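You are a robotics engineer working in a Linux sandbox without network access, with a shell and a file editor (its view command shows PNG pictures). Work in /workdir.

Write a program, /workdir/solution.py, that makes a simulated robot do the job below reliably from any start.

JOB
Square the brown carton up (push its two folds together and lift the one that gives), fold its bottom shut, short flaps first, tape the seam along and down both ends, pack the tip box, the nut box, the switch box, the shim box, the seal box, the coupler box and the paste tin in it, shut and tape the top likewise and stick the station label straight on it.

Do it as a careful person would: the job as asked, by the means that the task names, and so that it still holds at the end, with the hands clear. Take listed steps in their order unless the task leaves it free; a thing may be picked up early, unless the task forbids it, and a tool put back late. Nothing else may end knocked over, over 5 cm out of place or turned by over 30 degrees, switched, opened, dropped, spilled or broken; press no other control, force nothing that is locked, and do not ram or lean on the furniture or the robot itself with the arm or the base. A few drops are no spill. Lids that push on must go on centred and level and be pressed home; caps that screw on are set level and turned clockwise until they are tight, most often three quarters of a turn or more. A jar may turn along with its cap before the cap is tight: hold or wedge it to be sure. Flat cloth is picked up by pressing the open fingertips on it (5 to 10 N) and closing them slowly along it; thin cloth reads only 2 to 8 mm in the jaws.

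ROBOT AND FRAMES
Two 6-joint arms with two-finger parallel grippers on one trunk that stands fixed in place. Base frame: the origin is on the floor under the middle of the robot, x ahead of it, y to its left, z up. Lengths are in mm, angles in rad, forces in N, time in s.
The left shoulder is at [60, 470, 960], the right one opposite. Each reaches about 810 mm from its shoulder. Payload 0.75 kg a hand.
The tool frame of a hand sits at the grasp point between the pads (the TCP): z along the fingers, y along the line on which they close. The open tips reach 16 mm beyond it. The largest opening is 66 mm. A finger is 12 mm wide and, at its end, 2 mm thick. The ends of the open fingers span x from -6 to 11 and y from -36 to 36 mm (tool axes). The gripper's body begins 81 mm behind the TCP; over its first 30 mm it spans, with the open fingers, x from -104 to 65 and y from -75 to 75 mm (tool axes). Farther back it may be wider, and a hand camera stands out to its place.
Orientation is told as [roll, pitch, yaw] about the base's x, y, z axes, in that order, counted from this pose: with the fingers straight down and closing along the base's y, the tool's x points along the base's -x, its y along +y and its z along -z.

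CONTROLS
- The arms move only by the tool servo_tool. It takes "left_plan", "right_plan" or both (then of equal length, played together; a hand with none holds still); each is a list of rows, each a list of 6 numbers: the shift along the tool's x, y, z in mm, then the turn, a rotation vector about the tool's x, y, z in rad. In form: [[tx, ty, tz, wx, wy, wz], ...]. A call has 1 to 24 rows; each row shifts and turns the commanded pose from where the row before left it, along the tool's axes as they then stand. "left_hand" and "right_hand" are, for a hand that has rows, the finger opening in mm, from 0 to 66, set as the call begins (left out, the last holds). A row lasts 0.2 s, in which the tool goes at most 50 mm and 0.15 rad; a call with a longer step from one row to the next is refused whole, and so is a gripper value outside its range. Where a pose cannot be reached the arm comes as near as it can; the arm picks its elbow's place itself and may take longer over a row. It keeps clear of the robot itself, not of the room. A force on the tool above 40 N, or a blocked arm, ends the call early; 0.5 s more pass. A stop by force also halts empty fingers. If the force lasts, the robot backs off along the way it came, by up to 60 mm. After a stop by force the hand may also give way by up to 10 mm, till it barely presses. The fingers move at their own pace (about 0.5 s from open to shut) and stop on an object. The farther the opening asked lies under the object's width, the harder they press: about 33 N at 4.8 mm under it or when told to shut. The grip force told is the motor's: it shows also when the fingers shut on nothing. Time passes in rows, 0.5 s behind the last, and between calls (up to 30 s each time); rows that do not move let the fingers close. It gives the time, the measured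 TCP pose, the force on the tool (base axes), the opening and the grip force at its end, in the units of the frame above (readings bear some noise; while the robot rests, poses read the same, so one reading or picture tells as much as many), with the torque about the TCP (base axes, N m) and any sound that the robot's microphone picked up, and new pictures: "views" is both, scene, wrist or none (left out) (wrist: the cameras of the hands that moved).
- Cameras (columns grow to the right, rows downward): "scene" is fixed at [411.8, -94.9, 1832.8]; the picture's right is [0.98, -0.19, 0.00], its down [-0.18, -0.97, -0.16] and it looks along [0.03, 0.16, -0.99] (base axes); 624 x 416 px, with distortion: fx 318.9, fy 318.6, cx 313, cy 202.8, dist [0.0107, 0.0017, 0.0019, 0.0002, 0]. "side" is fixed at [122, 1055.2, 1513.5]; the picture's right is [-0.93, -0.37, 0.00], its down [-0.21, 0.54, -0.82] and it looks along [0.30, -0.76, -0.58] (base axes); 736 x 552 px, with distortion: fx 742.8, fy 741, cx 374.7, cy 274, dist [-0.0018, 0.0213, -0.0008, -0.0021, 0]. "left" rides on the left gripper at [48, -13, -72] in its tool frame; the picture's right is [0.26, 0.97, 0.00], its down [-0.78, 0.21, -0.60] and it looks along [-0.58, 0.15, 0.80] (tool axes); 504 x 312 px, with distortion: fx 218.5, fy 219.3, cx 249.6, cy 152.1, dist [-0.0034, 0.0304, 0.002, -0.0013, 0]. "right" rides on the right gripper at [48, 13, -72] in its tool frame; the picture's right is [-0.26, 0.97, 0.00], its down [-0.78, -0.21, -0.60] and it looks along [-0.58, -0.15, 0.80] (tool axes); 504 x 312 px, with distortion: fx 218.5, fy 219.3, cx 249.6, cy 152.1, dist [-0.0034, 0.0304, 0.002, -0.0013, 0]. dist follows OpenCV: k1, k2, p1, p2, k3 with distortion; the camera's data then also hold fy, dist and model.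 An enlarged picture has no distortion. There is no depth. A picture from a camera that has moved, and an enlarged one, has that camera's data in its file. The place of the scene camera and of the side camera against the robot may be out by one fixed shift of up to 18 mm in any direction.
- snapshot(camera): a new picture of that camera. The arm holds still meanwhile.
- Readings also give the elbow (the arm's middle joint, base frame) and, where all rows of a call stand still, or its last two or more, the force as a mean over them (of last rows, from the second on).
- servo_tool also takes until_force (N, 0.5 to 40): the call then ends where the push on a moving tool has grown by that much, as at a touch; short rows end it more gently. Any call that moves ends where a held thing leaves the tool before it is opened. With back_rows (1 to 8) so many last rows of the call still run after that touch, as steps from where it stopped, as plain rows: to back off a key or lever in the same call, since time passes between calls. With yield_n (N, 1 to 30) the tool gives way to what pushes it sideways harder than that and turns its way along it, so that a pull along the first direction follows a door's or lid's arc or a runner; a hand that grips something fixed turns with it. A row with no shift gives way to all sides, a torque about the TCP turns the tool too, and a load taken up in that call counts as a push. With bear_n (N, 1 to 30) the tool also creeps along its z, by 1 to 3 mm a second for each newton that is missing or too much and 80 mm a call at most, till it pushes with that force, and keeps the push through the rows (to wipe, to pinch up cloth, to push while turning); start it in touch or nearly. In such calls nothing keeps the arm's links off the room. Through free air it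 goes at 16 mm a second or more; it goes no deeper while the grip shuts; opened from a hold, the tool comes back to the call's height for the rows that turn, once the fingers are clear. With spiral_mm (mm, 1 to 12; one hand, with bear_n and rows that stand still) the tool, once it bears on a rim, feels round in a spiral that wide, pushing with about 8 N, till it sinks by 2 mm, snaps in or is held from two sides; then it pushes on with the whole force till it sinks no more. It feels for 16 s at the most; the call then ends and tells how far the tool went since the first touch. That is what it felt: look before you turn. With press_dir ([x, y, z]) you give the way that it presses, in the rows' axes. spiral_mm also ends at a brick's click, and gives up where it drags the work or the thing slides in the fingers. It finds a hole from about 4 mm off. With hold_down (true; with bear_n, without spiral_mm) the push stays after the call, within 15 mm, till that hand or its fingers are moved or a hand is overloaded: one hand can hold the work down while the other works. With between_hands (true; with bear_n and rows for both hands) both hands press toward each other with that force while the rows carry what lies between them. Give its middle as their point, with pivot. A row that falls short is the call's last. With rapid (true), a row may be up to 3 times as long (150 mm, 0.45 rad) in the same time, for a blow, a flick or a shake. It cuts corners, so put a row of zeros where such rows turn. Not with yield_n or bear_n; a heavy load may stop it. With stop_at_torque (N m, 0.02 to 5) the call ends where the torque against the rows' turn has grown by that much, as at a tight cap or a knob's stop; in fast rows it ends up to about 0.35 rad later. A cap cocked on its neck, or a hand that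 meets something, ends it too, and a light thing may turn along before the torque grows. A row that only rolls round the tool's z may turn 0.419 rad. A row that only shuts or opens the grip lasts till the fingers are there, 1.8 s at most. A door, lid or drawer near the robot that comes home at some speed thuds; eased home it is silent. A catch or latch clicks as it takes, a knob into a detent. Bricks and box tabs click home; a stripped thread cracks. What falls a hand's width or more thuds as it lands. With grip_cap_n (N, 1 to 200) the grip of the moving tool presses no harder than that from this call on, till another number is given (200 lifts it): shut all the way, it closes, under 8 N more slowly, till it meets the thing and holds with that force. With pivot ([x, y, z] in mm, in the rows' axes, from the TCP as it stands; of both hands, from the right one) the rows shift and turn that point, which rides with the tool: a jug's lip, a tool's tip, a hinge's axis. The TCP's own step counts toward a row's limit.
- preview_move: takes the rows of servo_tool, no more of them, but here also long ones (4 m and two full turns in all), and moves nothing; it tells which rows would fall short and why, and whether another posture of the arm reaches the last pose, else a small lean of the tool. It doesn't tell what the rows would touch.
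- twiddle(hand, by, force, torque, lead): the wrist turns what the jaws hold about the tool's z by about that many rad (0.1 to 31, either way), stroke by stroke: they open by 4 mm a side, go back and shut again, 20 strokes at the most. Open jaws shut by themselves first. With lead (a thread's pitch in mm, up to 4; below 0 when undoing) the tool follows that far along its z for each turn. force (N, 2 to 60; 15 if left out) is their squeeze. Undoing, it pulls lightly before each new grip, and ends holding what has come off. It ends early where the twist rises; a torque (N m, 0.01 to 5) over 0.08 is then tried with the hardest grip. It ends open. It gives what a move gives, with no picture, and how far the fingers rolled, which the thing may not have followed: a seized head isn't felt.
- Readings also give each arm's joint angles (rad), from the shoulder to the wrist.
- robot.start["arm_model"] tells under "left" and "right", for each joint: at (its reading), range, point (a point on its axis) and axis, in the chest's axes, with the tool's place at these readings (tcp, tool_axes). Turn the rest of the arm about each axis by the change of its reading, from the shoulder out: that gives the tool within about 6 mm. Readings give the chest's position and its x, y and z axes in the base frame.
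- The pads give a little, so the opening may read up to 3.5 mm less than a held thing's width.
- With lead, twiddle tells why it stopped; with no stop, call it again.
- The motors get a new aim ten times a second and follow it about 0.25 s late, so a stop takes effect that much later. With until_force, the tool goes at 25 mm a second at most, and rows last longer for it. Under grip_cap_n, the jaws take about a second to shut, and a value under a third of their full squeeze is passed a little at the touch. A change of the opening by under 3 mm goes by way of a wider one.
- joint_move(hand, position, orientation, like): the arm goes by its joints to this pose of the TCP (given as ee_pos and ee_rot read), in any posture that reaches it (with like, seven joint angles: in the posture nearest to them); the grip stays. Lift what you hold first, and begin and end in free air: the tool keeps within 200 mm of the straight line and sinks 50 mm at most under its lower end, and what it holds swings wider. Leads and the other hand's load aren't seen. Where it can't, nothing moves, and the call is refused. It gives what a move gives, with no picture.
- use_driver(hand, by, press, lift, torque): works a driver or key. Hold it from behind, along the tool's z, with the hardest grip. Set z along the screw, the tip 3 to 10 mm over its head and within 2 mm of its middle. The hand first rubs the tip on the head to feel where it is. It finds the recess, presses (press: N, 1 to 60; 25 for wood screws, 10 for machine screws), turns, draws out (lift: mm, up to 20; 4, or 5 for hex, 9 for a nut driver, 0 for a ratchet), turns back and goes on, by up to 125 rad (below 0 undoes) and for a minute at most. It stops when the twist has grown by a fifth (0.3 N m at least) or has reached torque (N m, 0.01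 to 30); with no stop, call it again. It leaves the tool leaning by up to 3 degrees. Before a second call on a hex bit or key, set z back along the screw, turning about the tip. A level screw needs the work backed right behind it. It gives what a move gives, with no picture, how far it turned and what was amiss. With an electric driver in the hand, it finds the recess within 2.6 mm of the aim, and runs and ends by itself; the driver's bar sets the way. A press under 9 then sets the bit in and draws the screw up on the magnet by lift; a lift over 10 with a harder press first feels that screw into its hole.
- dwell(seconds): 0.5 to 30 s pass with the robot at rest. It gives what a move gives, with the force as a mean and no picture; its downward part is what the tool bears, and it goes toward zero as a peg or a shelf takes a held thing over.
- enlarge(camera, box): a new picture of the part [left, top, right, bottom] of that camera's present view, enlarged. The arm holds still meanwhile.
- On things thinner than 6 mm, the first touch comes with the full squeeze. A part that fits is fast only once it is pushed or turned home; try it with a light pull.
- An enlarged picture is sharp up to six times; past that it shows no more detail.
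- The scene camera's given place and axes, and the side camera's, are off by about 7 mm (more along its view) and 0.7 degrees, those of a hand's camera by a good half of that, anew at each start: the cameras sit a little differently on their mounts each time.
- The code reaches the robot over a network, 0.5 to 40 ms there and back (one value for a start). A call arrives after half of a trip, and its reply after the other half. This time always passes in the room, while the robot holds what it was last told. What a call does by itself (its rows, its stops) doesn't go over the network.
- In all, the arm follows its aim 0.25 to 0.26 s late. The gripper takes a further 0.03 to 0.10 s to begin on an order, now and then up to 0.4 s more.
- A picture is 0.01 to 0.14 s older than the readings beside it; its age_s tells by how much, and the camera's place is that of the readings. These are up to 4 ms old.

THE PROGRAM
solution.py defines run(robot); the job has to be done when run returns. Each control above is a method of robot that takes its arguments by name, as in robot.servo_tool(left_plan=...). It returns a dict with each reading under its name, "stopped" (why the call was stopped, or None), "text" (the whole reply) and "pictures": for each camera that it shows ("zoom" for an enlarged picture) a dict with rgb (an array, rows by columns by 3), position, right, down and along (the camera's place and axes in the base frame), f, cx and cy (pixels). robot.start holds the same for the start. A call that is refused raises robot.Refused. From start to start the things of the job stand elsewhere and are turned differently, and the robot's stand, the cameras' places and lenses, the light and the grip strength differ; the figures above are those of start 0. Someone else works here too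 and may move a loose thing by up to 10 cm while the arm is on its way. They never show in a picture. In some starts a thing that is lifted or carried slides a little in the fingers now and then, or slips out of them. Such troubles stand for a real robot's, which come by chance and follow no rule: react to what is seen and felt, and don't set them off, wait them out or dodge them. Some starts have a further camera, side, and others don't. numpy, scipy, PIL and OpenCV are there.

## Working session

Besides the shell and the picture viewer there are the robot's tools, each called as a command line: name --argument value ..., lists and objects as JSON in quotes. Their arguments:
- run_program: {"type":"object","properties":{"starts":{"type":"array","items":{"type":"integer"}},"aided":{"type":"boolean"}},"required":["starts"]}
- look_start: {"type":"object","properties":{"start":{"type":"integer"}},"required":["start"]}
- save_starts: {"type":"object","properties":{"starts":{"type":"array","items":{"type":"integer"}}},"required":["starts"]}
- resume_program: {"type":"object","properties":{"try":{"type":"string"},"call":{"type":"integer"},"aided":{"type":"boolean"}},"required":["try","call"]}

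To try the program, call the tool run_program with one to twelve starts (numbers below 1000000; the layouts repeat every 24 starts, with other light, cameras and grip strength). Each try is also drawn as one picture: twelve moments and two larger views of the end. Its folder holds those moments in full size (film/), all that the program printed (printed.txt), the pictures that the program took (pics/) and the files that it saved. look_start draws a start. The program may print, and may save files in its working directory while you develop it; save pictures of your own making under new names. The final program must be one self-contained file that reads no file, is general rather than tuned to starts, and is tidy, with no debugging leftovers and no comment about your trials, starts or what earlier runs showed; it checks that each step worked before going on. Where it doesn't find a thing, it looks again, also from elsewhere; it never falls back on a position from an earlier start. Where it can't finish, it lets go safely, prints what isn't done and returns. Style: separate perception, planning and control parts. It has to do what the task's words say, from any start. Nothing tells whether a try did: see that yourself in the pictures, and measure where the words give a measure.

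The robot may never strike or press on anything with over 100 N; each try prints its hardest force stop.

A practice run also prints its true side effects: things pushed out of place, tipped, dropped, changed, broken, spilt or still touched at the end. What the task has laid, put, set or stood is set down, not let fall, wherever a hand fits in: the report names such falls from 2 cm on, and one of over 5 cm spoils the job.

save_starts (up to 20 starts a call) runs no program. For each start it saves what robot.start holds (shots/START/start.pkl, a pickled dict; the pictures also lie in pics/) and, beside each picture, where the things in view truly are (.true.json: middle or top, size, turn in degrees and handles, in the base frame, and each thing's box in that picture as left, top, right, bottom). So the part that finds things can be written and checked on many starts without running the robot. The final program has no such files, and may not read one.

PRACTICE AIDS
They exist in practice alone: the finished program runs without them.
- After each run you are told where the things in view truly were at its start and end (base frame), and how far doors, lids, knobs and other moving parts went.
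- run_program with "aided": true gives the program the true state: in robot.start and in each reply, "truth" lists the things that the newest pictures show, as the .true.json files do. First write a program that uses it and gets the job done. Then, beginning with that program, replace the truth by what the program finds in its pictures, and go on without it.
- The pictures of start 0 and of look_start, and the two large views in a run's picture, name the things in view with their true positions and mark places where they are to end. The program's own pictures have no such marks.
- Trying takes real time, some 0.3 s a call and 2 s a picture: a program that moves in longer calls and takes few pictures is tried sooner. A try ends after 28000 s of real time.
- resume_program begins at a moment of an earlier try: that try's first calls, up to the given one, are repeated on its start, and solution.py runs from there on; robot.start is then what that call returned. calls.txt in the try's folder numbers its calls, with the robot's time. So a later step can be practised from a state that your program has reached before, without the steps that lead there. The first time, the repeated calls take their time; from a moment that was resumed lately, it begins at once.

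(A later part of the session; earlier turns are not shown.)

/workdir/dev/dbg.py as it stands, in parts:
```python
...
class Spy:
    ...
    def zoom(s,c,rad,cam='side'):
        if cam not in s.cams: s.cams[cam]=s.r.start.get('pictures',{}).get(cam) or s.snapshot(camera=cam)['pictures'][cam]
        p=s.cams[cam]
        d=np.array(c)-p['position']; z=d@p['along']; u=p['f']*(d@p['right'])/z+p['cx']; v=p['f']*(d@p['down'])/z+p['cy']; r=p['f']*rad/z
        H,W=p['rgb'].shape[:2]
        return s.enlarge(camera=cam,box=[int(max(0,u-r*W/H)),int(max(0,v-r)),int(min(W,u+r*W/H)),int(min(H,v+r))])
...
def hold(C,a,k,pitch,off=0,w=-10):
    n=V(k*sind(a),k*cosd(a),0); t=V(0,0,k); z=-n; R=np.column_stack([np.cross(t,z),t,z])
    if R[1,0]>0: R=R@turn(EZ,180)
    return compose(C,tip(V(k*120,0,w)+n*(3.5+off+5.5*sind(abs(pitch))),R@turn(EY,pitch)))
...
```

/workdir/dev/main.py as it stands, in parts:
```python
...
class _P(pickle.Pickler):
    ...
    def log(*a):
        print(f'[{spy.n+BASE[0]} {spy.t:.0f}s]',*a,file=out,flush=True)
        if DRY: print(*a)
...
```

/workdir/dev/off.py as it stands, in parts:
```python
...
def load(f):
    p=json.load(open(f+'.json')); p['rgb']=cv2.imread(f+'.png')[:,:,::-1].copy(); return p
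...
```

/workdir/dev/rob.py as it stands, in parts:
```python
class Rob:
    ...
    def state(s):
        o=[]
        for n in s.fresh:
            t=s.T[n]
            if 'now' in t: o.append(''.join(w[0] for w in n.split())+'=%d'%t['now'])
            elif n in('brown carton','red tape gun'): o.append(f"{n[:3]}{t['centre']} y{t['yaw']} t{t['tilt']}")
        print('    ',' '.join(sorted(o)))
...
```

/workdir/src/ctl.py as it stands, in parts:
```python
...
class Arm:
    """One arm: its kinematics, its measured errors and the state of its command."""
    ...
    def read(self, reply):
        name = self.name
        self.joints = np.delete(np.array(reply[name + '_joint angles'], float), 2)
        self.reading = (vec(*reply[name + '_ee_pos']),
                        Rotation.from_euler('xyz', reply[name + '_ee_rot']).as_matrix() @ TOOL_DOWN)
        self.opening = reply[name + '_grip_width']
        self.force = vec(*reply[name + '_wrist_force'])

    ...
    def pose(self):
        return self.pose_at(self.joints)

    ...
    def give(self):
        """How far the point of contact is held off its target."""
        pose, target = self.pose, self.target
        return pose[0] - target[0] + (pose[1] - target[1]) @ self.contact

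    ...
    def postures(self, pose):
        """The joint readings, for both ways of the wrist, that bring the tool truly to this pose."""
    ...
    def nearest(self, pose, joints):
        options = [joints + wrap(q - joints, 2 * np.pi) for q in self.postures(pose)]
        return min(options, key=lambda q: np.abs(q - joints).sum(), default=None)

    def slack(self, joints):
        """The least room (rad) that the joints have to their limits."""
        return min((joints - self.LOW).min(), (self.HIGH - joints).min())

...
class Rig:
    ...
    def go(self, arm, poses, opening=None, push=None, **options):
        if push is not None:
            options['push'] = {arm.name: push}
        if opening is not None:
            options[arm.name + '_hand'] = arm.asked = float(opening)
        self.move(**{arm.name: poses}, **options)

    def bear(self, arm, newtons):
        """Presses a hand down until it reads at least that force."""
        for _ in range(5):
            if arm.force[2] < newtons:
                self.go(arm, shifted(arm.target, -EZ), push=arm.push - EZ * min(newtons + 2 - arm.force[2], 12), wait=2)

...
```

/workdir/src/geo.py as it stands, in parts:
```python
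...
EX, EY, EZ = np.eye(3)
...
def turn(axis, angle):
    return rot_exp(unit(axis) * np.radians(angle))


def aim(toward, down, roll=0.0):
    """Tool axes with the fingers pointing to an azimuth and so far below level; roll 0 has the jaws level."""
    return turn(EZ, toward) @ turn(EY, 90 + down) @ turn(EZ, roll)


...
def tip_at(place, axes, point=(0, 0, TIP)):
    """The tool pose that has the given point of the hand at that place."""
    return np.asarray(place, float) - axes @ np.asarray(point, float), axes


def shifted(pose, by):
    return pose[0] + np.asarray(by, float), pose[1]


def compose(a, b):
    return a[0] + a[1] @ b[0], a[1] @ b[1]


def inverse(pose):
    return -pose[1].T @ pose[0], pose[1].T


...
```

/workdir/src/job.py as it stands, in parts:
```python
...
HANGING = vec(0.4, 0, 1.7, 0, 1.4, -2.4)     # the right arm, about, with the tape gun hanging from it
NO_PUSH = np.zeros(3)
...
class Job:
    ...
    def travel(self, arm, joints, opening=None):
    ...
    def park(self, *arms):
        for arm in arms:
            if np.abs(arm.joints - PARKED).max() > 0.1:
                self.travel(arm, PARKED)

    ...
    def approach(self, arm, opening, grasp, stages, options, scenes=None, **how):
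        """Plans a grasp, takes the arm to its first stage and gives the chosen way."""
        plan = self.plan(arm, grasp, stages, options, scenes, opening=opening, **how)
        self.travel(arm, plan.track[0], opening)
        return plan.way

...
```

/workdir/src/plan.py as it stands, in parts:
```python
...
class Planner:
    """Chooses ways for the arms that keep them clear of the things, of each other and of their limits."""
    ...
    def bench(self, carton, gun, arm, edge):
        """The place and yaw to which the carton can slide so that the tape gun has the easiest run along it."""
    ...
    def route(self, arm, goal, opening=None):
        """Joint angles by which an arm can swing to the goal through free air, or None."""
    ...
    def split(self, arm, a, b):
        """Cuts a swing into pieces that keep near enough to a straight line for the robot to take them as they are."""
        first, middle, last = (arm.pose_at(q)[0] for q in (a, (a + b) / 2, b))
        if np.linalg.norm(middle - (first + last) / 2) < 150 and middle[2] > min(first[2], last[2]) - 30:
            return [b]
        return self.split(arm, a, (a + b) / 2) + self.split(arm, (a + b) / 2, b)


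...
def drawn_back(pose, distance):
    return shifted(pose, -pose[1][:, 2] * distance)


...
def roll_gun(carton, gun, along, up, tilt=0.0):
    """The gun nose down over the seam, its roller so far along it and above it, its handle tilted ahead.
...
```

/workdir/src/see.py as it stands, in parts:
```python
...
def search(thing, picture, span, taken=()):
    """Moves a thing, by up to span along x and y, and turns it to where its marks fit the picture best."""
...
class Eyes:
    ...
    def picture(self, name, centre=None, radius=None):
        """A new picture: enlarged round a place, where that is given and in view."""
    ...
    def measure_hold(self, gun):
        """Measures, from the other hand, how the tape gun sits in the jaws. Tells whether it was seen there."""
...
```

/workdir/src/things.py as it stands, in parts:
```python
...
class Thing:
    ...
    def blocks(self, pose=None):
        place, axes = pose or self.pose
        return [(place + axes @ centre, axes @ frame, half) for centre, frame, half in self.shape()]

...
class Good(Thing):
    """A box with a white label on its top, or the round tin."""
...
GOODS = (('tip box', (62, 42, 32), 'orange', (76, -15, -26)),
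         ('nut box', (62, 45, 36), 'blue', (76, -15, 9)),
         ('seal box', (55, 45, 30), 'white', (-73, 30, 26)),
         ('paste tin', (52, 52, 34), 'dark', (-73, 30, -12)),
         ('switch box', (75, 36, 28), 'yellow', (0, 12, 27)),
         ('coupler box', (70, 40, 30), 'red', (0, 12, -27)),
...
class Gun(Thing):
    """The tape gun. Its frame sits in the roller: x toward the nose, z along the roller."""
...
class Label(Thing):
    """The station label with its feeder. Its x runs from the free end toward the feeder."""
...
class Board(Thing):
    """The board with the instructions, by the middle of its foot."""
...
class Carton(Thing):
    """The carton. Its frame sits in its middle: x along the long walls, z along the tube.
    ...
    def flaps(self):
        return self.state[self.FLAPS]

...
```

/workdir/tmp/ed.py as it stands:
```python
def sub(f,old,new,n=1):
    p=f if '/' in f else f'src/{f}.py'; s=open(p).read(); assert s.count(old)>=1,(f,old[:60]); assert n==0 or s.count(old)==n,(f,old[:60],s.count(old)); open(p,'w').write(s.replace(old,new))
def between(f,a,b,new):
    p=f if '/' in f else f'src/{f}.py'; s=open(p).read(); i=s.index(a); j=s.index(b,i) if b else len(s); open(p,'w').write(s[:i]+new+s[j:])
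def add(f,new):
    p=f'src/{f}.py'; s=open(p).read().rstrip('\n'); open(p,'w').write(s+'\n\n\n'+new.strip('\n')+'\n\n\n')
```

```bash
cd /workdir && cat > tl <<'EOF'
#!/usr/bin/env python3
# tl run : tape log
import sys,re
h='';g=''
for l in open(f'runs/{sys.argv[1]}/dev.txt'):
    if 'STEP' in l: on='taping' in l
    if 'heard' in l: h=re.search(r"heard: ([^']*)",l)[1]
    if ' mv r' in l: g=re.sub(r'[ .]+',' ',re.search(r'give \[(.*?)\]',l)[1]).replace('-0','0')
    m=re.match(r'\[(\d+) .*roller \[(.*?)\] tilt (\S+).*Fw (\S+)',l)
    if m and on: print(m[1],*[round(float(x)) for x in m[2].split()],'t'+m[3],'F'+m[4],'g('+g.strip()+')',h.upper(),end=' | '); h=''
print()
EOF
chmod +x tl; ./tl 051_start7; ./vv 3 'runs/051_start7/v*.jpg' 'runs/051_start7/pics/*zoom*.png' 'runs/051_start7/film/*1[2-4]*'; ls runs/051_start7/pics runs/051_start7/film
```

```text
runs/051_start7/film:
00_0s.png
01_22s.png
02_44s.png
03_70s.png
04_99s.png
05_129s.png
06_155s.png
07_196s.png
08_246s.png
09_302s.png
10_354s.png
11_401s.png

runs/051_start7/pics:
230_scene.json
230_scene.png
231_zoom.json
231_zoom.png
247_right.json
247_right.png
296_side.json
296_side.png
297_zoom.json
297_zoom.png
298_scene.json
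298_scene.png
299_zoom.json
299_zoom.pngTraceback (most recent call last):
  File "/workdir/./tl", line 10, in <module>
    if m and on: print(m[1],*[round(float(x)) for x in m[2].split()],'t'+m[3],'F'+m[4],'g('+g.strip()+')',h.upper(),end=' | '); h=''
             ^^
NameError: name 'on' is not defined
```

View /workdir/tmp/a.png

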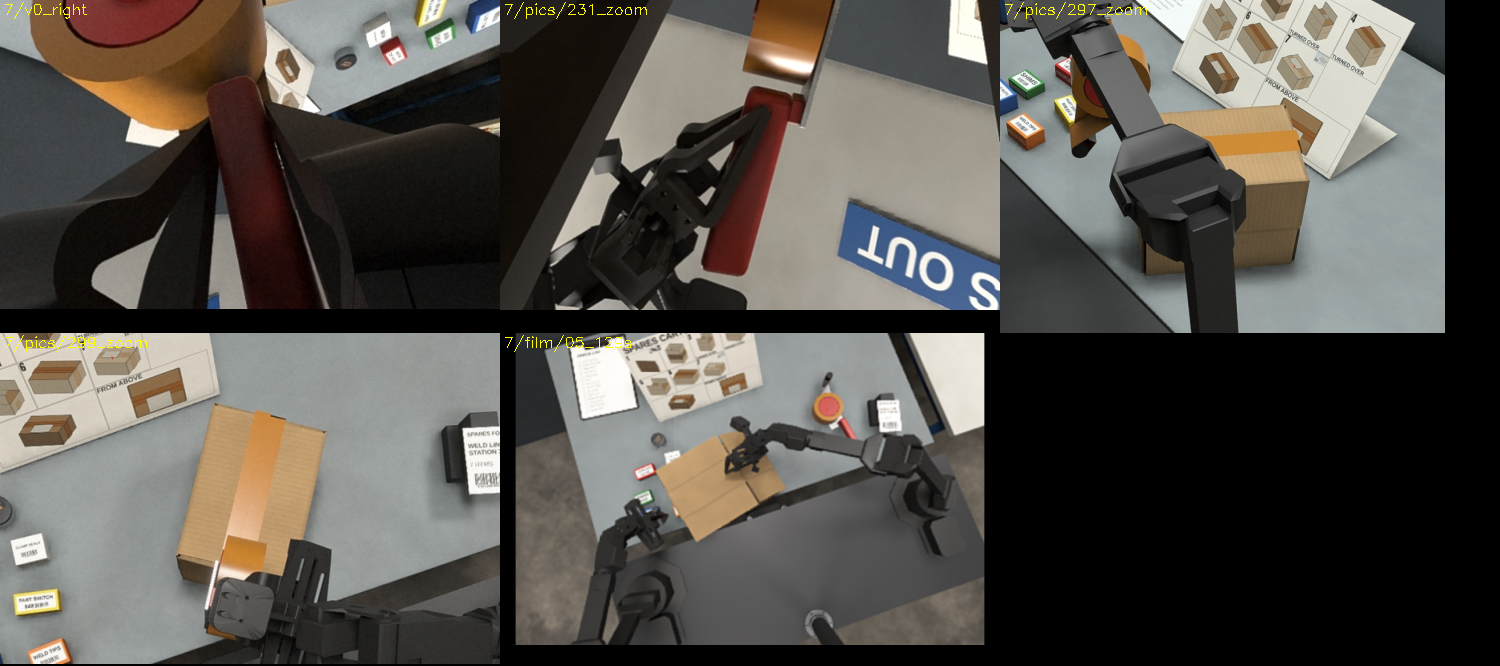

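```bash
cd /workdir && sed -i "s/^h='';g=''/h='';g='';on=True/" tl && ./tl 051_start7
```

```text
198 -133 1 -84 t-1 F0.8 g(1 0 -2)  | 199 -131 2 -86 t2 F5.3 g(-4 4 -4)  | 200 -132 2 -87 t6 F5.8 g(-5 4 -3)  | 201 -133 0 -79 t7 F5.6 g(-4 5 -3)  | 202 -133 0 -72 t7 F5.5 g(-3 5 -2)  | 203 -131 -2 -65 t6 F5.2 g(-4 6 -2)  | 204 -133 -3 -55 t7 F5.2 g(-4 7 0)  | 205 -133 -4 -48 t7 F5.1 g(-4 8 1) RIP | 206 -132 -3 -39 t7 F5.0 g(-4 6 3) RIP | 207 -134 -3 -38 t7 F5.0 g(-5 6 -3)  | 208 -132 -3 -31 t7 F4.9 g(-5 6 -3)  | 209 -133 -3 -24 t7 F4.9 g(-4 6 -3)  | 210 -130 -3 -17 t6 F4.8 g(-5 6 -3) RIP | 211 -132 -1 -11 t7 F4.8 g(-5 6 -5)  | 213 -133 1 13 t9 F0.8 g(-2 0 -5)  | 214 -110 -2 12 t12 F0.3 g(0 3 2)  | 215 -108 1 11 t11 F0.3 g(-1 2 3) RIP | 216 -110 0 10 t12 F0.3 g(0 3 0)  | 217 -108 0 10 t12 F1.4 g(4 -2 0)  | 218 -104 4 10 t12 F1.9 g(6 -4 0)  | 219 -95 4 10 t12 F1.6 g(5 -4 0)  | 220 -89 1 10 t12 F1.5 g(6 -3 0) RIP | 221 -81 3 10 t12 F1.6 g(6 -4 0)  | 222 -74 1 10 t12 F1.7 g(5 -2 0)  | 223 -66 4 10 t11 F1.8 g(5 -3 0) RIP | 224 -61 3 10 t12 F2.0 g(6 -4 0)  | 225 10 2 12 t-1 F0.6 g(4 -1 0) RIP | 234 70 3 10 t22 F2.1 g(3 -2 -1) RIP, RIP | 235 114 2 10 t35 F1.9 g(4 -1 1) RIP | 236 137 1 8 t41 F1.5 g(-2 3 -2)  | 237 139 5 -7 t45 F1.7 g(-2 0 -6)  | 238 138 2 -12 t41 F-3.6 g(7 -4 -5)  | 239 139 0 -17 t38 F-4.6 g(5 -3 -5) RIP | 240 140 0 -23 t38 F-4.6 g(6 -3 -4) RIP | 241 139 0 -32 t38 F-4.6 g(5 -3 -6)  | 242 137 0 -32 t39 F-5.6 g(6 -1 0) SNAP | 243 138 0 -34 t41 F-6.8 g(8 2 6)  | 244 138 1 -33 t42 F-7.8 g(7 5 11)  | 245 140 6 -56 t39 F-5.3 g(6 -2 -2)  | 246 139 6 -62 t39 F-5.4 g(5 -2 -2)  | 247 141 6 -68 t39 F-5.9 g(4 -1 0)  | 248 142 5 -74 t39 F-6.6 g(3 1 1)  | 249 144 7 -79 t39 F-7.2 g(1 2 3)  | 250 164 8 -79 t38 F0.9 g(-2 3 -1)  | 251 179 6 -76 t33 F0.5 g(-1 4 1)  | 252 196 8 -78 t33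 F1.0 g(-2 3 -1)  | 253 207 8 -78 t34 F1.2 g(-2 2 -1)  | 254 213 6 34 t6 F0.3 g(0 3 1)  | 256 214 5 36 t5 F-126.0 g(-336 222 -5)  | 
```

```bash
cd /workdir && cat > tmp/t.py <<'EOF'
exec(open('dev/off.py').read())
import pickle
L=pickle.load(open('tmp/layouts.pkl','rb'))
for tilt0,tilt in ((0,46),(0,58),(-12,58),(-20,62)):
  TAPING=((-160,-50,tilt0),(-135,-5,tilt0),(-130,17,10),(135,10,tilt-8),(135,-5,tilt),(150,-55,tilt))
  print(tilt0,tilt)
  for n in (0,3,4,5,7,10,11,12):
    lay=L[n]; R=Arm('right'); R.opening=22; P=Planner([R]); c=Carton(); g=Gun(); b=Board(); lb=Label(); gs=[Good(*e) for e in GOODS]
    for t in (g,b,lb,*gs): t.state[:3]=lay[t.name][:3]
    c.state[:5]=max(400,lay['edge']+100),35,92,90,0; c.flaps[:]=90; P.things=[c,g,lb,b,*gs]
    pl=P.bench(c,g,R,lay['edge']); c.state[:3]=pl; g.hold[:]=-176,34.5,-2,34.6
    ps=[roll_gun(c,g,*s) for s in TAPING]; q=[R.nearest(p,HANGING) for p in ps]
    print(' ',n,pl[0].round(),pl[1:],[round(np.linalg.norm(drawn_back(p,R.HAND)[0]-R.shoulder)) for p in ps],[round(float(R.slack(x)),2) for x in q],q[-1])
EOF
python3 tmp/t.py; ./tl 050_start10; grep -h "_grip_force" runs/050_start*/printed.txt | head -3; python3 - <<'EOF'
import pickle
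for s in (0,5,7,10):
    L=pickle.load(open(f'/workdir/runs/050_start{s}/log.pkl','rb')); print(s,max(r.get('right_grip_force',0) for r in L if 15<r.get('right_grip_width',0)<30))
EOF
```

```text
0 46
  0 440.0 (-70, 145) [570, 581, 569, 558, 556, 545] [0.34, 0.22, 0.35, 0.45, 0.46, 0.55] [ 1.6  0.6  1.1 -1.   1.4  0.5]
  3 440.0 (-60, 145) [573, 585, 573, 566, 565, 554] [0.31, 0.18, 0.31, 0.38, 0.39, 0.48] [ 1.6  0.6  1.  -1.   1.4  0.5]
  4 442.0 (-50, 145) [578, 590, 579, 575, 574, 564] [0.25, 0.11, 0.25, 0.29, 0.3, 0.4] [ 1.6  0.7  0.9 -1.   1.4  0.5]
  5 375 (-70, 145) [518, 533, 526, 557, 559, 549] [0.74, 0.64, 0.68, 0.46, 0.44, 0.52] [ 1.7  0.6  1.1 -1.   1.5  0.6]
  7 405 (-80, 145) [538, 551, 541, 547, 547, 537] [0.6, 0.5, 0.58, 0.53, 0.53, 0.61] [ 1.6  0.5  1.2 -1.   1.4  0.6]
  10 405 (-80, 145) [538, 551, 541, 547, 547, 537] [0.6, 0.5, 0.58, 0.53, 0.53, 0.61] [ 1.6  0.5  1.2 -1.   1.4  0.6]
  11 440.0 (-70, 145) [570, 581, 569, 558, 556, 545] [0.34, 0.22, 0.35, 0.45, 0.46, 0.55] [ 1.6  0.6  1.1 -1.   1.4  0.5]
  12 375 (-70, 145) [518, 533, 526, 557, 559, 549] [0.74, 0.64, 0.68, 0.46, 0.44, 0.52] [ 1.7  0.6  1.1 -1.   1.5  0.6]
0 58
  0 440.0 (-70, 145) [570, 581, 569, 565, 564, 560] [0.34, 0.22, 0.35, 0.39, 0.39, 0.43] [ 1.7  0.8  1.  -1.1  1.5  0.5]
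  3 440.0 (-60, 145) [573, 585, 573, 574, 574, 569] [0.31, 0.18, 0.31, 0.3, 0.3, 0.35] [ 1.7  0.8  0.9 -1.1  1.5  0.5]
  4 442.0 (-50, 145) [578, 590, 579, 583, 583, 579] [0.25, 0.11, 0.25, 0.2, 0.2, 0.25] [ 1.6  0.9  0.8 -1.1  1.5  0.4]
  5 375 (-70, 145) [518, 533, 526, 569, 572, 569] [0.74, 0.64, 0.68, 0.35, 0.32, 0.35] [ 1.8  0.8  0.9 -1.1  1.6  0.5]
  7 405 (-90, 145) [535, 548, 537, 548, 549, 544] [0.62, 0.53, 0.61, 0.53, 0.52, 0.54] [ 1.7  0.7  1.1 -1.1  1.5  0.6]
  10 405 (-80, 145) [538, 551, 541, 557, 558, 554] [0.6, 0.5, 0.58, 0.46, 0.45, 0.48] [ 1.7  0.7  1.  -1.1  1.5  0.5]
  11 440.0 (-70, 145) [570, 581, 569, 565, 564, 560] [0.34, 0.22, 0.35, 0.39, 0.39, 0.43] [ 1.7  0.8  1.  -1.1  1.5  0.5]
  12 375 (-70, 155) [553, 563, 546, 510, 507, 501] [0.49, 0.4, 0.54, 0.79, 0.74, 0.7] [ 1.8  0.5  1.4 -1.1  1.4  0.7]
-12 58
206 -132 3 -52 t-2 F3.6 g(1 -2 -3)  | 207 -131 4 -52 t2 F7.8 g(-6 2 -2) RIP | 208 -131 0 -3 t6 F7.9 g(-5 7 0) RIP | 209 -136 1 25 t10 F3.5 g(3 0 1)  | 210 -107 4 15 t11 F3.0 g(-2 1 -1)  | 211 -107 4 11 t11 F3.0 g(-3 1 -5) RIP | 212 -107 4 11 t11 F3.0 g(-2 1 0)  | 213 8 5 11 t-0 F4.6 g(3 -3 -1) RIP, RIP | 222 72 6 10 t22 F4.6 g(4 -2 0) RIP, RIP, RIP | 223 119 7 9 t35 F4.2 g(3 -3 -1) RIP | 224 143 9 4 t41 F2.9 g(-5 1 -5)  | 225 140 8 -17 t45 F2.7 g(3 -3 -5)  | 226 139 8 -21 t43 F-1.8 g(8 -7 -4)  | 227 138 6 -70 t41 F-1.6 g(11 -8 -4)  | 228 171 4 -68 t40 F2.8 g(-3 2 -2)  | 229 225 1 36 t5 F2.5 g(0 3 3) SNAP | 232 -150 5 -51 t-4 F2.2 g(4 -1 -2)  | 
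0 33.1
5 20.7
7 33.8
10 30.0Traceback (most recent call last):
  File "/workdir/tmp/t.py", line 13, in <module>
    print(' ',n,pl[0].round(),pl[1:],[round(np.linalg.norm(drawn_back(p,R.HAND)[0]-R.shoulder)) for p in ps],[round(float(R.slack(x)),2) for x in q],q[-1])
                                                                                                                          ~~~~~~~^^^
  File "<string>", line 216, in slack
TypeError: unsupported operand type(s) for -: 'NoneType' and 'float'
```

```bash
cd /workdir && ./tl 050_start5; cat > dev/e28.py <<'EOF'
def experiment(job,spy):
    rig,left,right,carton=job.rig,job.left,job.right,job.carton
    ahead,end,top=carton.pose[1][:,0],Carton.END+Gun.ROLLER,Gun.ROLLER
    felt=np.zeros(3)
    def roll(*stages,speed=40,**how):
        rig.go(right,[shifted(roll_gun(carton,job.gun,*s),felt) for s in stages],speed=speed,**how)
    def feel(d):
        felt[:]+=d*(right.give@d)
    rig.bear(left,22)
    job.eyes.measure_hold(job.gun)
    for f in (1.5,2.5,3.5,4.5,6,8):
        roll((-end-3,-48),push=NO_PUSH); rig.heard=''
        roll((-end+1,-48),push=f*ahead,wait=2)
        roll((-end+1,-36))
        if rig.heard: break
    roll((-end+1,-22,2)); roll((-end+1,-5,2))
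    roll((-end,top+8,10),push=NO_PUSH)
    roll((-113,top+8,12),(-113,top,12))
    roll((-113,top-1,12),push=-8*EZ,wait=2); feel(EZ)
    roll((-113,top-1,12),wait=2)
    roll((10,top)); feel(EZ)
    rig.go(left,[left.target,drawn_back(left.target,60)],push=NO_PUSH)
    hold=job.approach(left,52,functools.partial(hold_far,carton),[(35,),(0,)],dict(toward=(115,100,130),pitch=(50,40)))
    rig.go(left,hold(0),speed=60); rig.bear(left,22)
    roll((70,top,26)); feel(EZ)
    roll((115,top,44))
    roll((end-5,top+2,52),push=NO_PUSH)
    roll((end,4,58))
    roll((end-1,4,58),push=-6*ahead,wait=2)
    for z in range(-3,-60,-8): roll((end-1,z,58),wait=3)
    roll((end+15,-60,56),push=NO_PUSH)
    for x in (40,65): roll((end+x,-60,35),wait=2)
    roll((end+90,-45,20),(end+70,35,10),speed=90)
    rig.go(left,[hold(0),drawn_back(hold(40),60)],push=NO_PUSH)
    job.park(left)
    roll((-165,35,20),TAPING[0],speed=120)
    c=carton.pose[0]+ahead*120+EZ*20
    for az,dn in ((-50,50),(-70,60),(-30,70),(-70,80)):
        P=tip_at(c,aim(az,dn,180),(-70,12,170))
        q=max(left.postures(P),key=left.slack,default=None)
        if q is not None and left.slack(q)>0 and job.planner.route(left,q):
            job.travel(left,q); cv2.imwrite(f'v3{dn}_left.jpg',job.eyes.picture('left',c,100).rgb.astype('u1')[...,::-1]); break
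EOF
./mk e28.py runs/050_start5:7
```

```text
215 -135 -1 -52 t-0 F0.5 g(3 4 1)  | 216 -132 -2 -60 t4 F3.4 g(-12 10 -4) RIP | 217 -132 -5 -11 t9 F4.1 g(-13 11 -3)  | 218 -131 3 16 t9 F0.7 g(-2 0 -3)  | 219 -111 1 11 t12 F1.0 g(0 0 0)  | 220 -110 1 11 t12 F0.9 g(0 1 1) SNAP, RIP | 221 -108 4 11 t11 F1.0 g(-2 -2 1)  | 222 8 3 11 t-0 F1.7 g(3 -2 0) RIP, RIP | 230 72 4 10 t21 F0.7 g(1 0 0) RIP, RIP, RIP | 231 114 3 9 t35 F1.3 g(2 -1 -1) RIP | 232 138 3 4 t40 F0.8 g(-6 3 -6)  | 233 139 3 -19 t43 F0.1 g(0 0 -7)  | 234 139 3 -27 t39 F-3.2 g(10 -5 -7) RIP | 235 139 10 -68 t40 F-4.3 g(9 -5 -1) SNAP | 236 168 8 -70 t38 F0.6 g(-2 2 -3)  | 237 225 6 35 t5 F-0.5 g(-1 3 1)  | 240 -150 10 -49 t-3 F0.1 g(3 -1 -1)  | 
runs/050_start5 call 213
```

```bash
cd /workdir && sed -i 's/roll((-end-3,-48)/roll((-end-3,-48,-8)/; s/roll((-end+1,-48)/roll((-end+1,-48,-8)/; s/roll((-end+1,-36))/roll((-end+1,-36,-8))/; s/roll((-end+1,-22,2)); roll((-end+1,-5,2))/roll((-end+1,-22,-8)); roll((-end+1,-5,-8))/' dev/e28.py && ./mk e28.py runs/050_start5:7
```

```text
runs/050_start5 call 213
```

resume_program --try "050_start5" --call 213 --aided true

```text
start 5: the program ran to its end; ended at 342 s after 12 calls; force stops 0; side effects: spares back bottom is still touched; spares front bottom is still touched; spares gun is still touched; picture: runs/052_start5/film.png
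truly, at the start (base frame, mm): brown carton middle [354.0, 113.0, 742.0], turned -69.0 degrees; tip box middle [288.0, 299.0, 756.0], turned -112.0 degrees; brown carton inside top [312.0, 97.0, 828.0], turned -69.0 degrees; nut box middle [286.0, 424.0, 758.0], turned -112.0 degrees; switch box middle [375.0, 306.0, 754.0], turned -68.0 degrees; shim box middle [398.0, 400.0, 751.0], turned -88.0 degrees; seal box middle [469.0, 326.0, 755.0], turned -81.0 degrees; coupler box middle [493.0, 426.0, 755.0], turned -119.0 degrees; paste tin middle [551.0, 311.0, 757.0], turned -91.0 degrees; station label middle [328.0, -451.0, 815.0], turned -120.0 degrees; brown carton back bottom flap middle [327.0, -79.0, 752.0], turned to 0.0 degrees (shut 90.0, open 0.0); brown carton front bottom flap middle [266.0, 79.0, 742.0], turned to 0.0 degrees (shut 90.0, open 0.0); brown carton left bottom flap middle [257.0, 113.0, 749.0], turned to 0.0 degrees (shut 90.0, open 0.0); brown carton back wall middle [414.0, -46.0, 752.0], turned to 178.0 degrees (shut 90.0, open 0.0); brown carton left wall middle [341.0, 146.0, 749.0], turned to 2.0 degrees (shut 90.0, open 0.0); brown carton back top flap middle [502.0, -12.0, 752.0], turned to 0.0 degrees (shut 90.0, open 0.0)
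truly, at the end (base frame, mm): brown carton middle [349.0, -132.0, 876.0], turned -21.0 degrees; tip box middle [288.0, 299.0, 756.0], turned -112.0 degrees; brown carton inside top [380.0, -51.0, 921.0], turned -21.0 degrees; nut box middle [286.0, 424.0, 758.0], turned -112.0 degrees; switch box middle [375.0, 306.0, 754.0], turned -68.0 degrees; shim box middle [398.0, 400.0, 751.0], turned -88.0 degrees; seal box middle [469.0, 326.0, 755.0], turned -81.0 degrees; coupler box middle [493.0, 426.0, 755.0], turned -119.0 degrees; paste tin middle [551.0, 311.0, 757.0], turned -91.0 degrees; station label middle [328.0, -451.0, 815.0], turned -120.0 degrees; brown carton left bottom flap middle [309.0, -25.0, 923.0], turned to 90.0 degrees (shut 90.0, open 0.0); red tape gun middle [571.0, -126.0, 1025.0], turned 155.0 degrees; brown carton front bottom flap middle [365.0, -92.0, 927.0], turned to 90.3 degrees (shut 90.0, open 0.0); brown carton left wall middle [269.0, -8.0, 876.0], turned to 87.8 degrees (shut 90.0, open 0.0); brown carton back bottom flap middle [402.0, -12.0, 927.0], turned to 90.3 degrees (shut 90.0, open 0.0); brown carton back wall middle [417.0, 28.0, 876.0], turned to 92.2 degrees (shut 90.0, open 0.0)
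truly, parts that move: brown carton back bottom flap turns from 90 (shut) to 0 (open) degrees: 0 at the start, -1.3 to 90.3 on the way, 90.3 at the end; brown carton front bottom flap turns from 90 (shut) to 0 (open) degrees: 0 at the start, 0 to 90.3 on the way, 90.3 at the end; brown carton left bottom flap turns from 90 (shut) to 0 (open) degrees: 0 at the start, 0 to 133 on the way, 90 at the end; brown carton back wall turns from 90 (shut) to 0 (open) degrees: 178 at the start, 45 to 178 on the way, 92.2 at the end; brown carton left wall turns from 90 (shut) to 0 (open) degrees: 2 at the start, 2 to 135 on the way, 87.8 at the end; brown carton back top flap turns from 90 (shut) to 0 (open) degrees: 0 at the start, 0 to 1.3 on the way, 0.9 at the end; brown carton left top flap turns from 90 (shut) to 0 (open) degrees: 0 at the start, 0 to 0 on the way, 0 at the end; brown carton front top flap turns from 90 (shut) to 0 (open) degrees: 0 at the start, 0 to 1.9 on the way, 1.9 at the end
FAIL 7 taping the bottom Failed('the right hand cannot reach [ 558. -127. 1085.]') line ['experiment:1888', 'roll:1878', 'go:336'] call 221
```

```bash
cd /workdir && ./tl 052_start5; ./vv 3 'runs/052_start5/v*.jpg' 'runs/052_start5/pics/*zoom*.png'
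```

```text
216 -138 1 -47 t-8 F-0.3 g(2 0 -2)  | 217 -134 2 -48 t-8 F1.5 g(-1 0 -3)  | 218 -131 3 -39 t-8 F1.4 g(0 0 -4)  | 219 -137 0 -44 t-8 F-0.3 g(2 1 0)  | 220 -133 2 -49 t-8 F2.0 g(-1 1 -2) RIP | 221 -132 1 -38 t-7 F1.8 g(-1 3 -3)  | 221 -132 1 -38 t-7 F1.8 g(-1 3 -3)  | 
```

View /workdir/tmp/a.png

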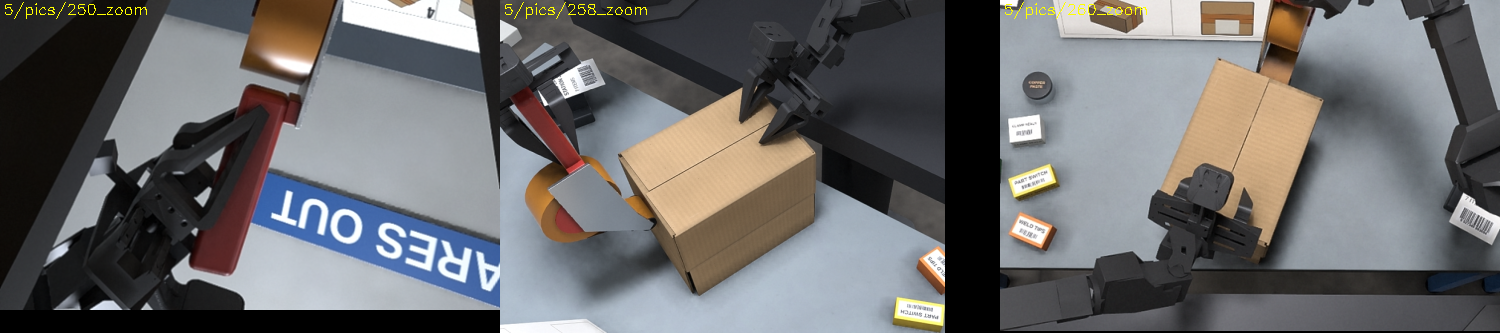

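```bash
cd /workdir && python3 - <<'EOF'
exec(open('tmp/ed.py').read())
between('dev/e28.py',"    for f in (1.5","    roll((-end,top+8,10)","""    roll((-end-3,-45,12)); rig.heard=''
    for t in range(12,-5,-2):
        roll((-end+1,-45,t),push=4.5*ahead,wait=2)
        if rig.heard: break
    roll((-end+1,-45,-2))
    for z in range(-40,1,5): roll((-end+1,z,-2),wait=5)
""")
between('dev/e28.py',"    roll((end-1,4,58)","    roll((end+15","""    rig.heard=''
    for t in range(58,40,-3):
        roll((end-1,2,t),push=-5*ahead,wait=3)
        if rig.heard: break
    for z in range(2,-60,-6): roll((end-1,z,58),wait=5)
""")
EOF
./mk e28.py runs/050_start5:7
```

```text
runs/050_start5 call 213
```

resume_program --try "050_start5" --call 213 --aided true

```text
start 5: the program ran to its end; ended at 369 s after 27 calls; force stops 1, the hardest at 40 N; side effects: spares back bottom is still touched; spares front bottom is still touched; spares gun is still touched; picture: runs/053_start5/film.png
truly, at the start (base frame, mm): brown carton middle [354.0, 113.0, 742.0], turned -69.0 degrees; tip box middle [288.0, 299.0, 756.0], turned -112.0 degrees; brown carton inside top [312.0, 97.0, 828.0], turned -69.0 degrees; nut box middle [286.0, 424.0, 758.0], turned -112.0 degrees; switch box middle [375.0, 306.0, 754.0], turned -68.0 degrees; shim box middle [398.0, 400.0, 751.0], turned -88.0 degrees; seal box middle [469.0, 326.0, 755.0], turned -81.0 degrees; coupler box middle [493.0, 426.0, 755.0], turned -119.0 degrees; paste tin middle [551.0, 311.0, 757.0], turned -91.0 degrees; station label middle [328.0, -451.0, 815.0], turned -120.0 degrees; brown carton back bottom flap middle [327.0, -79.0, 752.0], turned to 0.0 degrees (shut 90.0, open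 0.0); brown carton front bottom flap middle [266.0, 79.0, 742.0], turned to 0.0 degrees (shut 90.0, open 0.0); brown carton left bottom flap middle [257.0, 113.0, 749.0], turned to 0.0 degrees (shut 90.0, open 0.0); brown carton back wall middle [414.0, -46.0, 752.0], turned to 178.0 degrees (shut 90.0, open 0.0); brown carton left wall middle [341.0, 146.0, 749.0], turned to 2.0 degrees (shut 90.0, open 0.0); brown carton back top flap middle [502.0, -12.0, 752.0], turned to 0.0 degrees (shut 90.0, open 0.0)
truly, at the end (base frame, mm): brown carton middle [349.0, -131.0, 876.0], turned -21.0 degrees; tip box middle [288.0, 299.0, 756.0], turned -112.0 degrees; brown carton inside top [380.0, -50.0, 921.0], turned -21.0 degrees; nut box middle [286.0, 424.0, 758.0], turned -112.0 degrees; switch box middle [375.0, 306.0, 754.0], turned -68.0 degrees; shim box middle [398.0, 400.0, 751.0], turned -88.0 degrees; seal box middle [469.0, 326.0, 755.0], turned -81.0 degrees; coupler box middle [493.0, 426.0, 755.0], turned -119.0 degrees; paste tin middle [551.0, 311.0, 757.0], turned -91.0 degrees; station label middle [328.0, -451.0, 815.0], turned -120.0 degrees; brown carton left bottom flap middle [309.0, -25.0, 923.0], turned to 89.7 degrees (shut 90.0, open 0.0); red tape gun middle [559.0, -116.0, 1032.0], turned -116.0 degrees; brown carton front bottom flap middle [365.0, -91.0, 928.0], turned to 89.0 degrees (shut 90.0, open 0.0); brown carton back bottom flap middle [402.0, -12.0, 928.0], turned to 89.0 degrees (shut 90.0, open 0.0); brown carton left wall middle [270.0, -8.0, 876.0], turned to 87.8 degrees (shut 90.0, open 0.0); brown carton back wall middle [417.0, 29.0, 876.0], turned to 92.2 degrees (shut 90.0, open 0.0)
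truly, parts that move: brown carton back bottom flap turns from 90 (shut) to 0 (open) degrees: 0 at the start, 0 to 90.3 on the way, 89 at the end; brown carton front bottom flap turns from 90 (shut) to 0 (open) degrees: 0 at the start, 0 to 90.3 on the way, 89 at the end; brown carton left bottom flap turns from 90 (shut) to 0 (open) degrees: 0 at the start, 0 to 90 on the way, 89.7 at the end; brown carton back wall turns from 90 (shut) to 0 (open) degrees: 178 at the start, 92.2 to 178 on the way, 92.2 at the end; brown carton left wall turns from 90 (shut) to 0 (open) degrees: 2 at the start, 2 to 87.8 on the way, 87.8 at the end; brown carton back top flap turns from 90 (shut) to 0 (open) degrees: 0 at the start, 0 to 0 on the way, 0 at the end
FAIL 7 taping the bottom Failed('a move ended early (stopped in row 3 (right hand): the force on the tool passed its limit at 40 N (the readings are from after the stop); the  line ['experiment:1889', 'roll:1878', 'go:336'] call 236
```

```bash
cd /workdir && ./tl 053_start5; ./vv 3 'runs/053_start5/v*.jpg' 'runs/053_start5/pics/3*zoom*.png'
```

```text
216 -132 2 -46 t11 F0.3 g(-2 1 -3)  | 217 -133 2 -46 t13 F3.4 g(-2 1 -4)  | 218 -132 -1 -46 t12 F2.0 g(-3 5 -3)  | 219 -132 -1 -46 t10 F2.1 g(-3 5 -2)  | 220 -132 -2 -46 t8 F2.0 g(-3 5 -2)  | 221 -132 0 -45 t6 F2.2 g(-3 4 -2)  | 222 -132 0 -46 t4 F2.1 g(-4 5 -2)  | 223 -132 -2 -46 t2 F1.6 g(-3 6 -3)  | 224 -132 -1 -45 t-0 F1.6 g(-4 5 -2)  | 225 -132 -2 -47 t-2 F1.8 g(-3 6 -3)  | 226 -133 1 -46 t-0 F3.2 g(-5 4 -2)  | 227 -132 -1 -40 t-0 F2.6 g(-4 6 -3)  | 228 -132 -2 -36 t-0 F2.3 g(-4 6 -2)  | 229 -132 -2 -32 t-0 F2.3 g(-4 6 -3)  | 230 -132 -2 -27 t-0 F2.3 g(-4 5 -3)  | 231 -132 -2 -23 t-0 F2.3 g(-4 6 -4)  | 232 -133 -2 -18 t-0 F2.3 g(-4 6 -4)  | 233 -131 -1 -12 t-0 F2.3 g(-4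 5 -3)  | 234 -131 -1 -8 t-0 F2.4 g(-4 5 -4)  | 235 -132 1 -3 t0 F2.4 g(-4 5 -3)  | 236 -134 9 -37 t-0 F0.3 g(0 0 0)  | 
Traceback (most recent call last):
  File "/workdir/./vv", line 9, in <module>
    cv2.imwrite('tmp/a.png',M)
    ~~~~~~~~~~~^^^^^^^^^^^^^^^
cv2.error: OpenCV(4.12.0) /io/opencv/modules/imgcodecs/src/loadsave.cpp:1146: error: (-215:Assertion failed) !_img.empty() in function 'imwrite'
```

View /workdir/tmp/a.png

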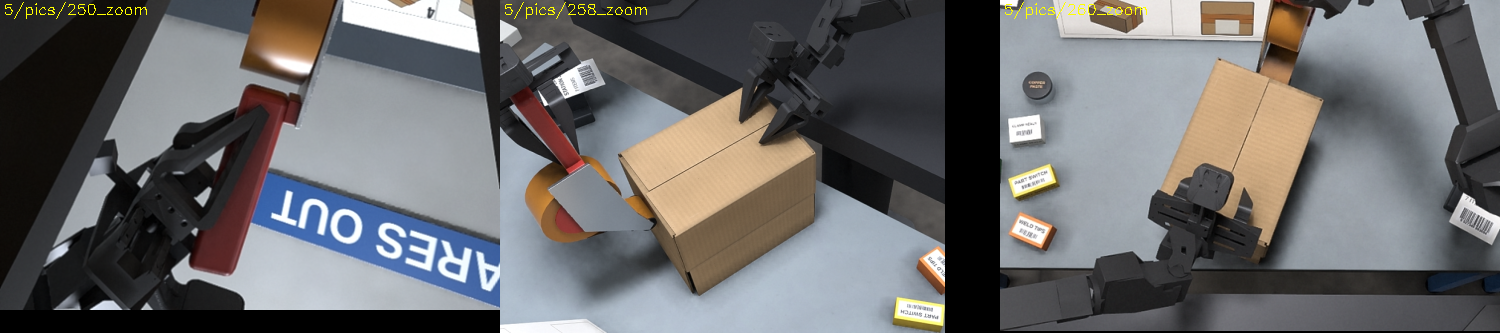

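```bash
cd /workdir && cat > dev/e29.py <<'EOF'
def experiment(job,spy):
    rig,left,right,carton=job.rig,job.left,job.right,job.carton
    ahead,end,top=carton.pose[1][:,0],Carton.END+Gun.ROLLER,Gun.ROLLER
    def P(x,z,t,sk=0,y=0):
        G=compose(roll_gun(carton,job.gun,x,z,t),inverse(job.gun.grip))
        return compose((G[0]+carton.pose[1][:,1]*y,turn(EZ,-sk)@G[1]),job.gun.grip)
    def roll(*stages,speed=20,**how): rig.go(right,[P(*s) for s in stages],speed=speed,**how)
    rig.bear(left,22)
    job.eyes.measure_hold(job.gun)
    for z,sk,y in ((-44,8,-6),(-26,3,0),(-8,-3,7)):
        roll((-end+1,z,0,sk,y),push=1.5*ahead,speed=8); rig.heard=''; log('CFG',z,sk,y)
        for f in range(2,11):
            roll((-end+1,z+f%2*3,0,sk,y),push=f*ahead,wait=2,speed=5)
            if rig.heard: break
        cv2.imwrite(f'v{-z}.jpg',spy.zoom(carton.pose[0]+EZ*20-ahead*125,60,'side')['pictures']['zoom']['rgb'][...,::-1])
EOF
./mk e29.py runs/050_start7:7; sed -i "s/tilt (\\\\S+).\*Fw/tilt (\\\\S+).*skew (?P<s>\\\\S+).*Fw/; s/'F'+m\[4\]/'s'+m['s'],'F'+m[5]/" tl; grep -n "re.match" tl
```

```text
runs/050_start7 call 195
9:    m=re.match(r'\[(\d+) .*roller \[(.*?)\] tilt (\S+).*skew (?P<s>\S+).*Fw (\S+)',l)
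```

resume_program --try "050_start7" --call 195 --aided true

```text
start 7: the program ran to its end; ended at 349 s after 33 calls; force stops 0; side effects: spares back bottom is still touched; spares front bottom is still touched; spares gun is still touched; picture: runs/054_start7/film.png
truly, at the start (base frame, mm): tip box middle [295.0, 316.0, 756.0], turned -87.0 degrees; brown carton inside top [299.0, 101.0, 828.0], turned -76.0 degrees; nut box middle [309.0, 432.0, 758.0], turned -92.0 degrees; switch box middle [391.0, 309.0, 754.0], turned -102.0 degrees; shim box middle [377.0, 441.0, 751.0], turned -86.0 degrees; seal box middle [482.0, 294.0, 755.0], turned -95.0 degrees; coupler box middle [467.0, 407.0, 755.0], turned -86.0 degrees; paste tin middle [565.0, 326.0, 757.0], turned -58.0 degrees; station label middle [365.0, -486.0, 815.0], turned -106.0 degrees; brown carton back wall middle [383.0, -53.0, 752.0], turned to 178.0 degrees (shut 90.0, open 0.0); brown carton back bottom flap middle [292.0, -76.0, 752.0], turned to 0.0 degrees (shut 90.0, open 0.0); brown carton right wall middle [392.0, -88.0, 745.0], turned to 2.0 degrees (shut 90.0, open 0.0); brown carton back top flap middle [474.0, -31.0, 752.0], turned to 0.0 degrees (shut 90.0, open 0.0); brown carton right bottom flap middle [304.0, -109.0, 745.0], turned to -0.0 degrees (shut 90.0, open 0.0); brown carton right top flap middle [479.0, -66.0, 745.0], turned to -0.0 degrees (shut 90.0, open 0.0); brown carton front bottom flap middle [252.0, 89.0, 742.0], turned to 0.0 degrees (shut 90.0, open 0.0)
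truly, at the end (base frame, mm): brown carton middle [359.0, -148.0, 876.0], turned -32.0 degrees; tip box middle [295.0, 316.0, 756.0], turned -87.0 degrees; brown carton inside top [406.0, -75.0, 921.0], turned -32.0 degrees; nut box middle [309.0, 432.0, 758.0], turned -92.0 degrees; switch box middle [391.0, 309.0, 754.0], turned -102.0 degrees; shim box middle [377.0, 441.0, 751.0], turned -86.0 degrees; seal box middle [482.0, 294.0, 755.0], turned -95.0 degrees; coupler box middle [467.0, 407.0, 755.0], turned -86.0 degrees; paste tin middle [565.0, 326.0, 757.0], turned -58.0 degrees; station label middle [365.0, -486.0, 815.0], turned -106.0 degrees; brown carton left bottom flap middle [341.0, -35.0, 923.0], turned to 90.0 degrees (shut 90.0, open 0.0); red tape gun middle [558.0, -176.0, 1055.0], turned -22.0 degrees; brown carton left wall middle [305.0, -11.0, 876.0], turned to 88.2 degrees (shut 90.0, open 0.0); brown carton front bottom flap middle [382.0, -112.0, 927.0], turned to 90.3 degrees (shut 90.0, open 0.0); brown carton back bottom flap middle [434.0, -41.0, 927.0], turned to 90.3 degrees (shut 90.0, open 0.0); brown carton back wall middle [457.0, -5.0, 876.0], turned to 91.8 degrees (shut 90.0, open 0.0)
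truly, parts that move: brown carton back wall turns from 90 (shut) to 0 (open) degrees: 178 at the start, 91.8 to 178 on the way, 91.8 at the end; brown carton back bottom flap turns from 90 (shut) to 0 (open) degrees: 0 at the start, 0 to 90.3 on the way, 90.3 at the end; brown carton right wall turns from 90 (shut) to 0 (open) degrees: 2 at the start, 2 to 2 on the way, 2 at the end; brown carton back top flap turns from 90 (shut) to 0 (open) degrees: 0 at the start, 0 to 0 on the way, 0 at the end; brown carton right bottom flap turns from 90 (shut) to 0 (open) degrees: -0 at the start, -0 to -0 on the way, -0 at the end; brown carton right top flap turns from 90 (shut) to 0 (open) degrees: -0 at the start, -0 to -0 on the way, -0 at the end; brown carton front bottom flap turns from 90 (shut) to 0 (open) degrees: 0 at the start, 0 to 90.3 on the way, 90.3 at the end; brown carton left bottom flap turns from 90 (shut) to 0 (open) degrees: 90 at the start, 90 to 90 on the way, 90 at the end
OK t=349 real=86
```

```bash
cd /workdir && ./tl 054_start7
```

```text
199 -134 -5 -49 t0 s7.8 F1.9 g(2 -2 -4)  | 200 -134 -5 -49 t0 s7.8 F1.8 g(2 -1 -4)  | 201 -133 -5 -41 t0 s6.8 F2.2 g(3 -1 1)  | 202 -135 -4 -47 t1 s8.1 F3.2 g(1 -2 -1)  | 203 -134 -6 -40 t1 s6.0 F3.4 g(2 1 4)  | 204 -133 -4 -47 t1 s6.6 F4.1 g(0 1 -1)  | 205 -132 -6 -40 t2 s5.7 F4.5 g(-2 3 3) RIP | 208 -132 -3 -30 t1 s2.8 F-0.1 g(0 5 -1) RIP | 209 -131 -2 -28 t1 s1.4 F0.4 g(0 6 -1)  | 210 -132 -1 -26 t1 s2.2 F1.3 g(-1 5 -2)  | 211 -132 2 -36 t1 s1.6 F2.2 g(-3 1 -7)  | 212 -132 -1 -31 t1 s1.2 F2.9 g(-2 3 -6)  | 213 -130 0 -34 t1 s1.4 F3.8 g(-2 3 -6)  | 214 -132 -2 -29 t2 s1.9 F4.5 g(-2 4 -3)  | 215 -132 -1 -34 t2 s0.9 F5.0 g(-5 4 -5) RIP | 217 -132 5 -12 t1 s-3.3 F0.0 g(-1 6 -2)  | 218 -132 5 -10 t1 s-3.5 F0.6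 g(-1 5 0)  | 219 -132 5 -8 t1 s-3.7 F1.2 g(-1 5 -1)  | 220 -132 6 -16 t1 s-3.1 F2.1 g(-2 3 -5)  | 221 -132 6 -11 t1 s-3.1 F3.0 g(-1 4 -2)  | 222 -134 6 -14 t2 s-3.7 F3.9 g(-2 2 -3)  | 223 -133 5 -9 t2 s-4.0 F4.6 g(-1 4 -1)  | 224 -134 7 -18 t2 s-5.1 F5.1 g(-5 4 -6) RIP | 
```

```bash
cd /workdir && python3 - <<'EOF'
exec(open('tmp/ed.py').read())
between('dev/e29.py',"    for z,sk,y in",None,"""    roll((-end+1,-48,0),push=3*ahead,speed=8)
    for f,d in ((5,0),(7,0),(7,6),(7,12),(7,18),(7,24),(7,30),(7,36),(7,44),(7,52)):
        roll((-end+1+d,-48,-d/4),push=f*ahead,wait=2,speed=10); log('W',right.opening)
    for cam,c,r in (('side',right.pose[0],70),):
        cv2.imwrite(f'v1{cam}.jpg',spy.zoom(c,r,cam)['pictures']['zoom']['rgb'][...,::-1])
    cv2.imwrite('v2.jpg',spy.snapshot(camera='right')['pictures']['right']['rgb'][...,::-1])
    cv2.imwrite('v3.jpg',job.eyes.picture('left',job.gun.blocks()[0][0],90).rgb.astype('u1')[...,::-1])
    roll((-end-10,-48,0),push=NO_PUSH,speed=20,wait=3); log('W',right.opening)
""")
EOF
./mk e29.py runs/050_start5:7
```

```text
runs/050_start5 call 213
```

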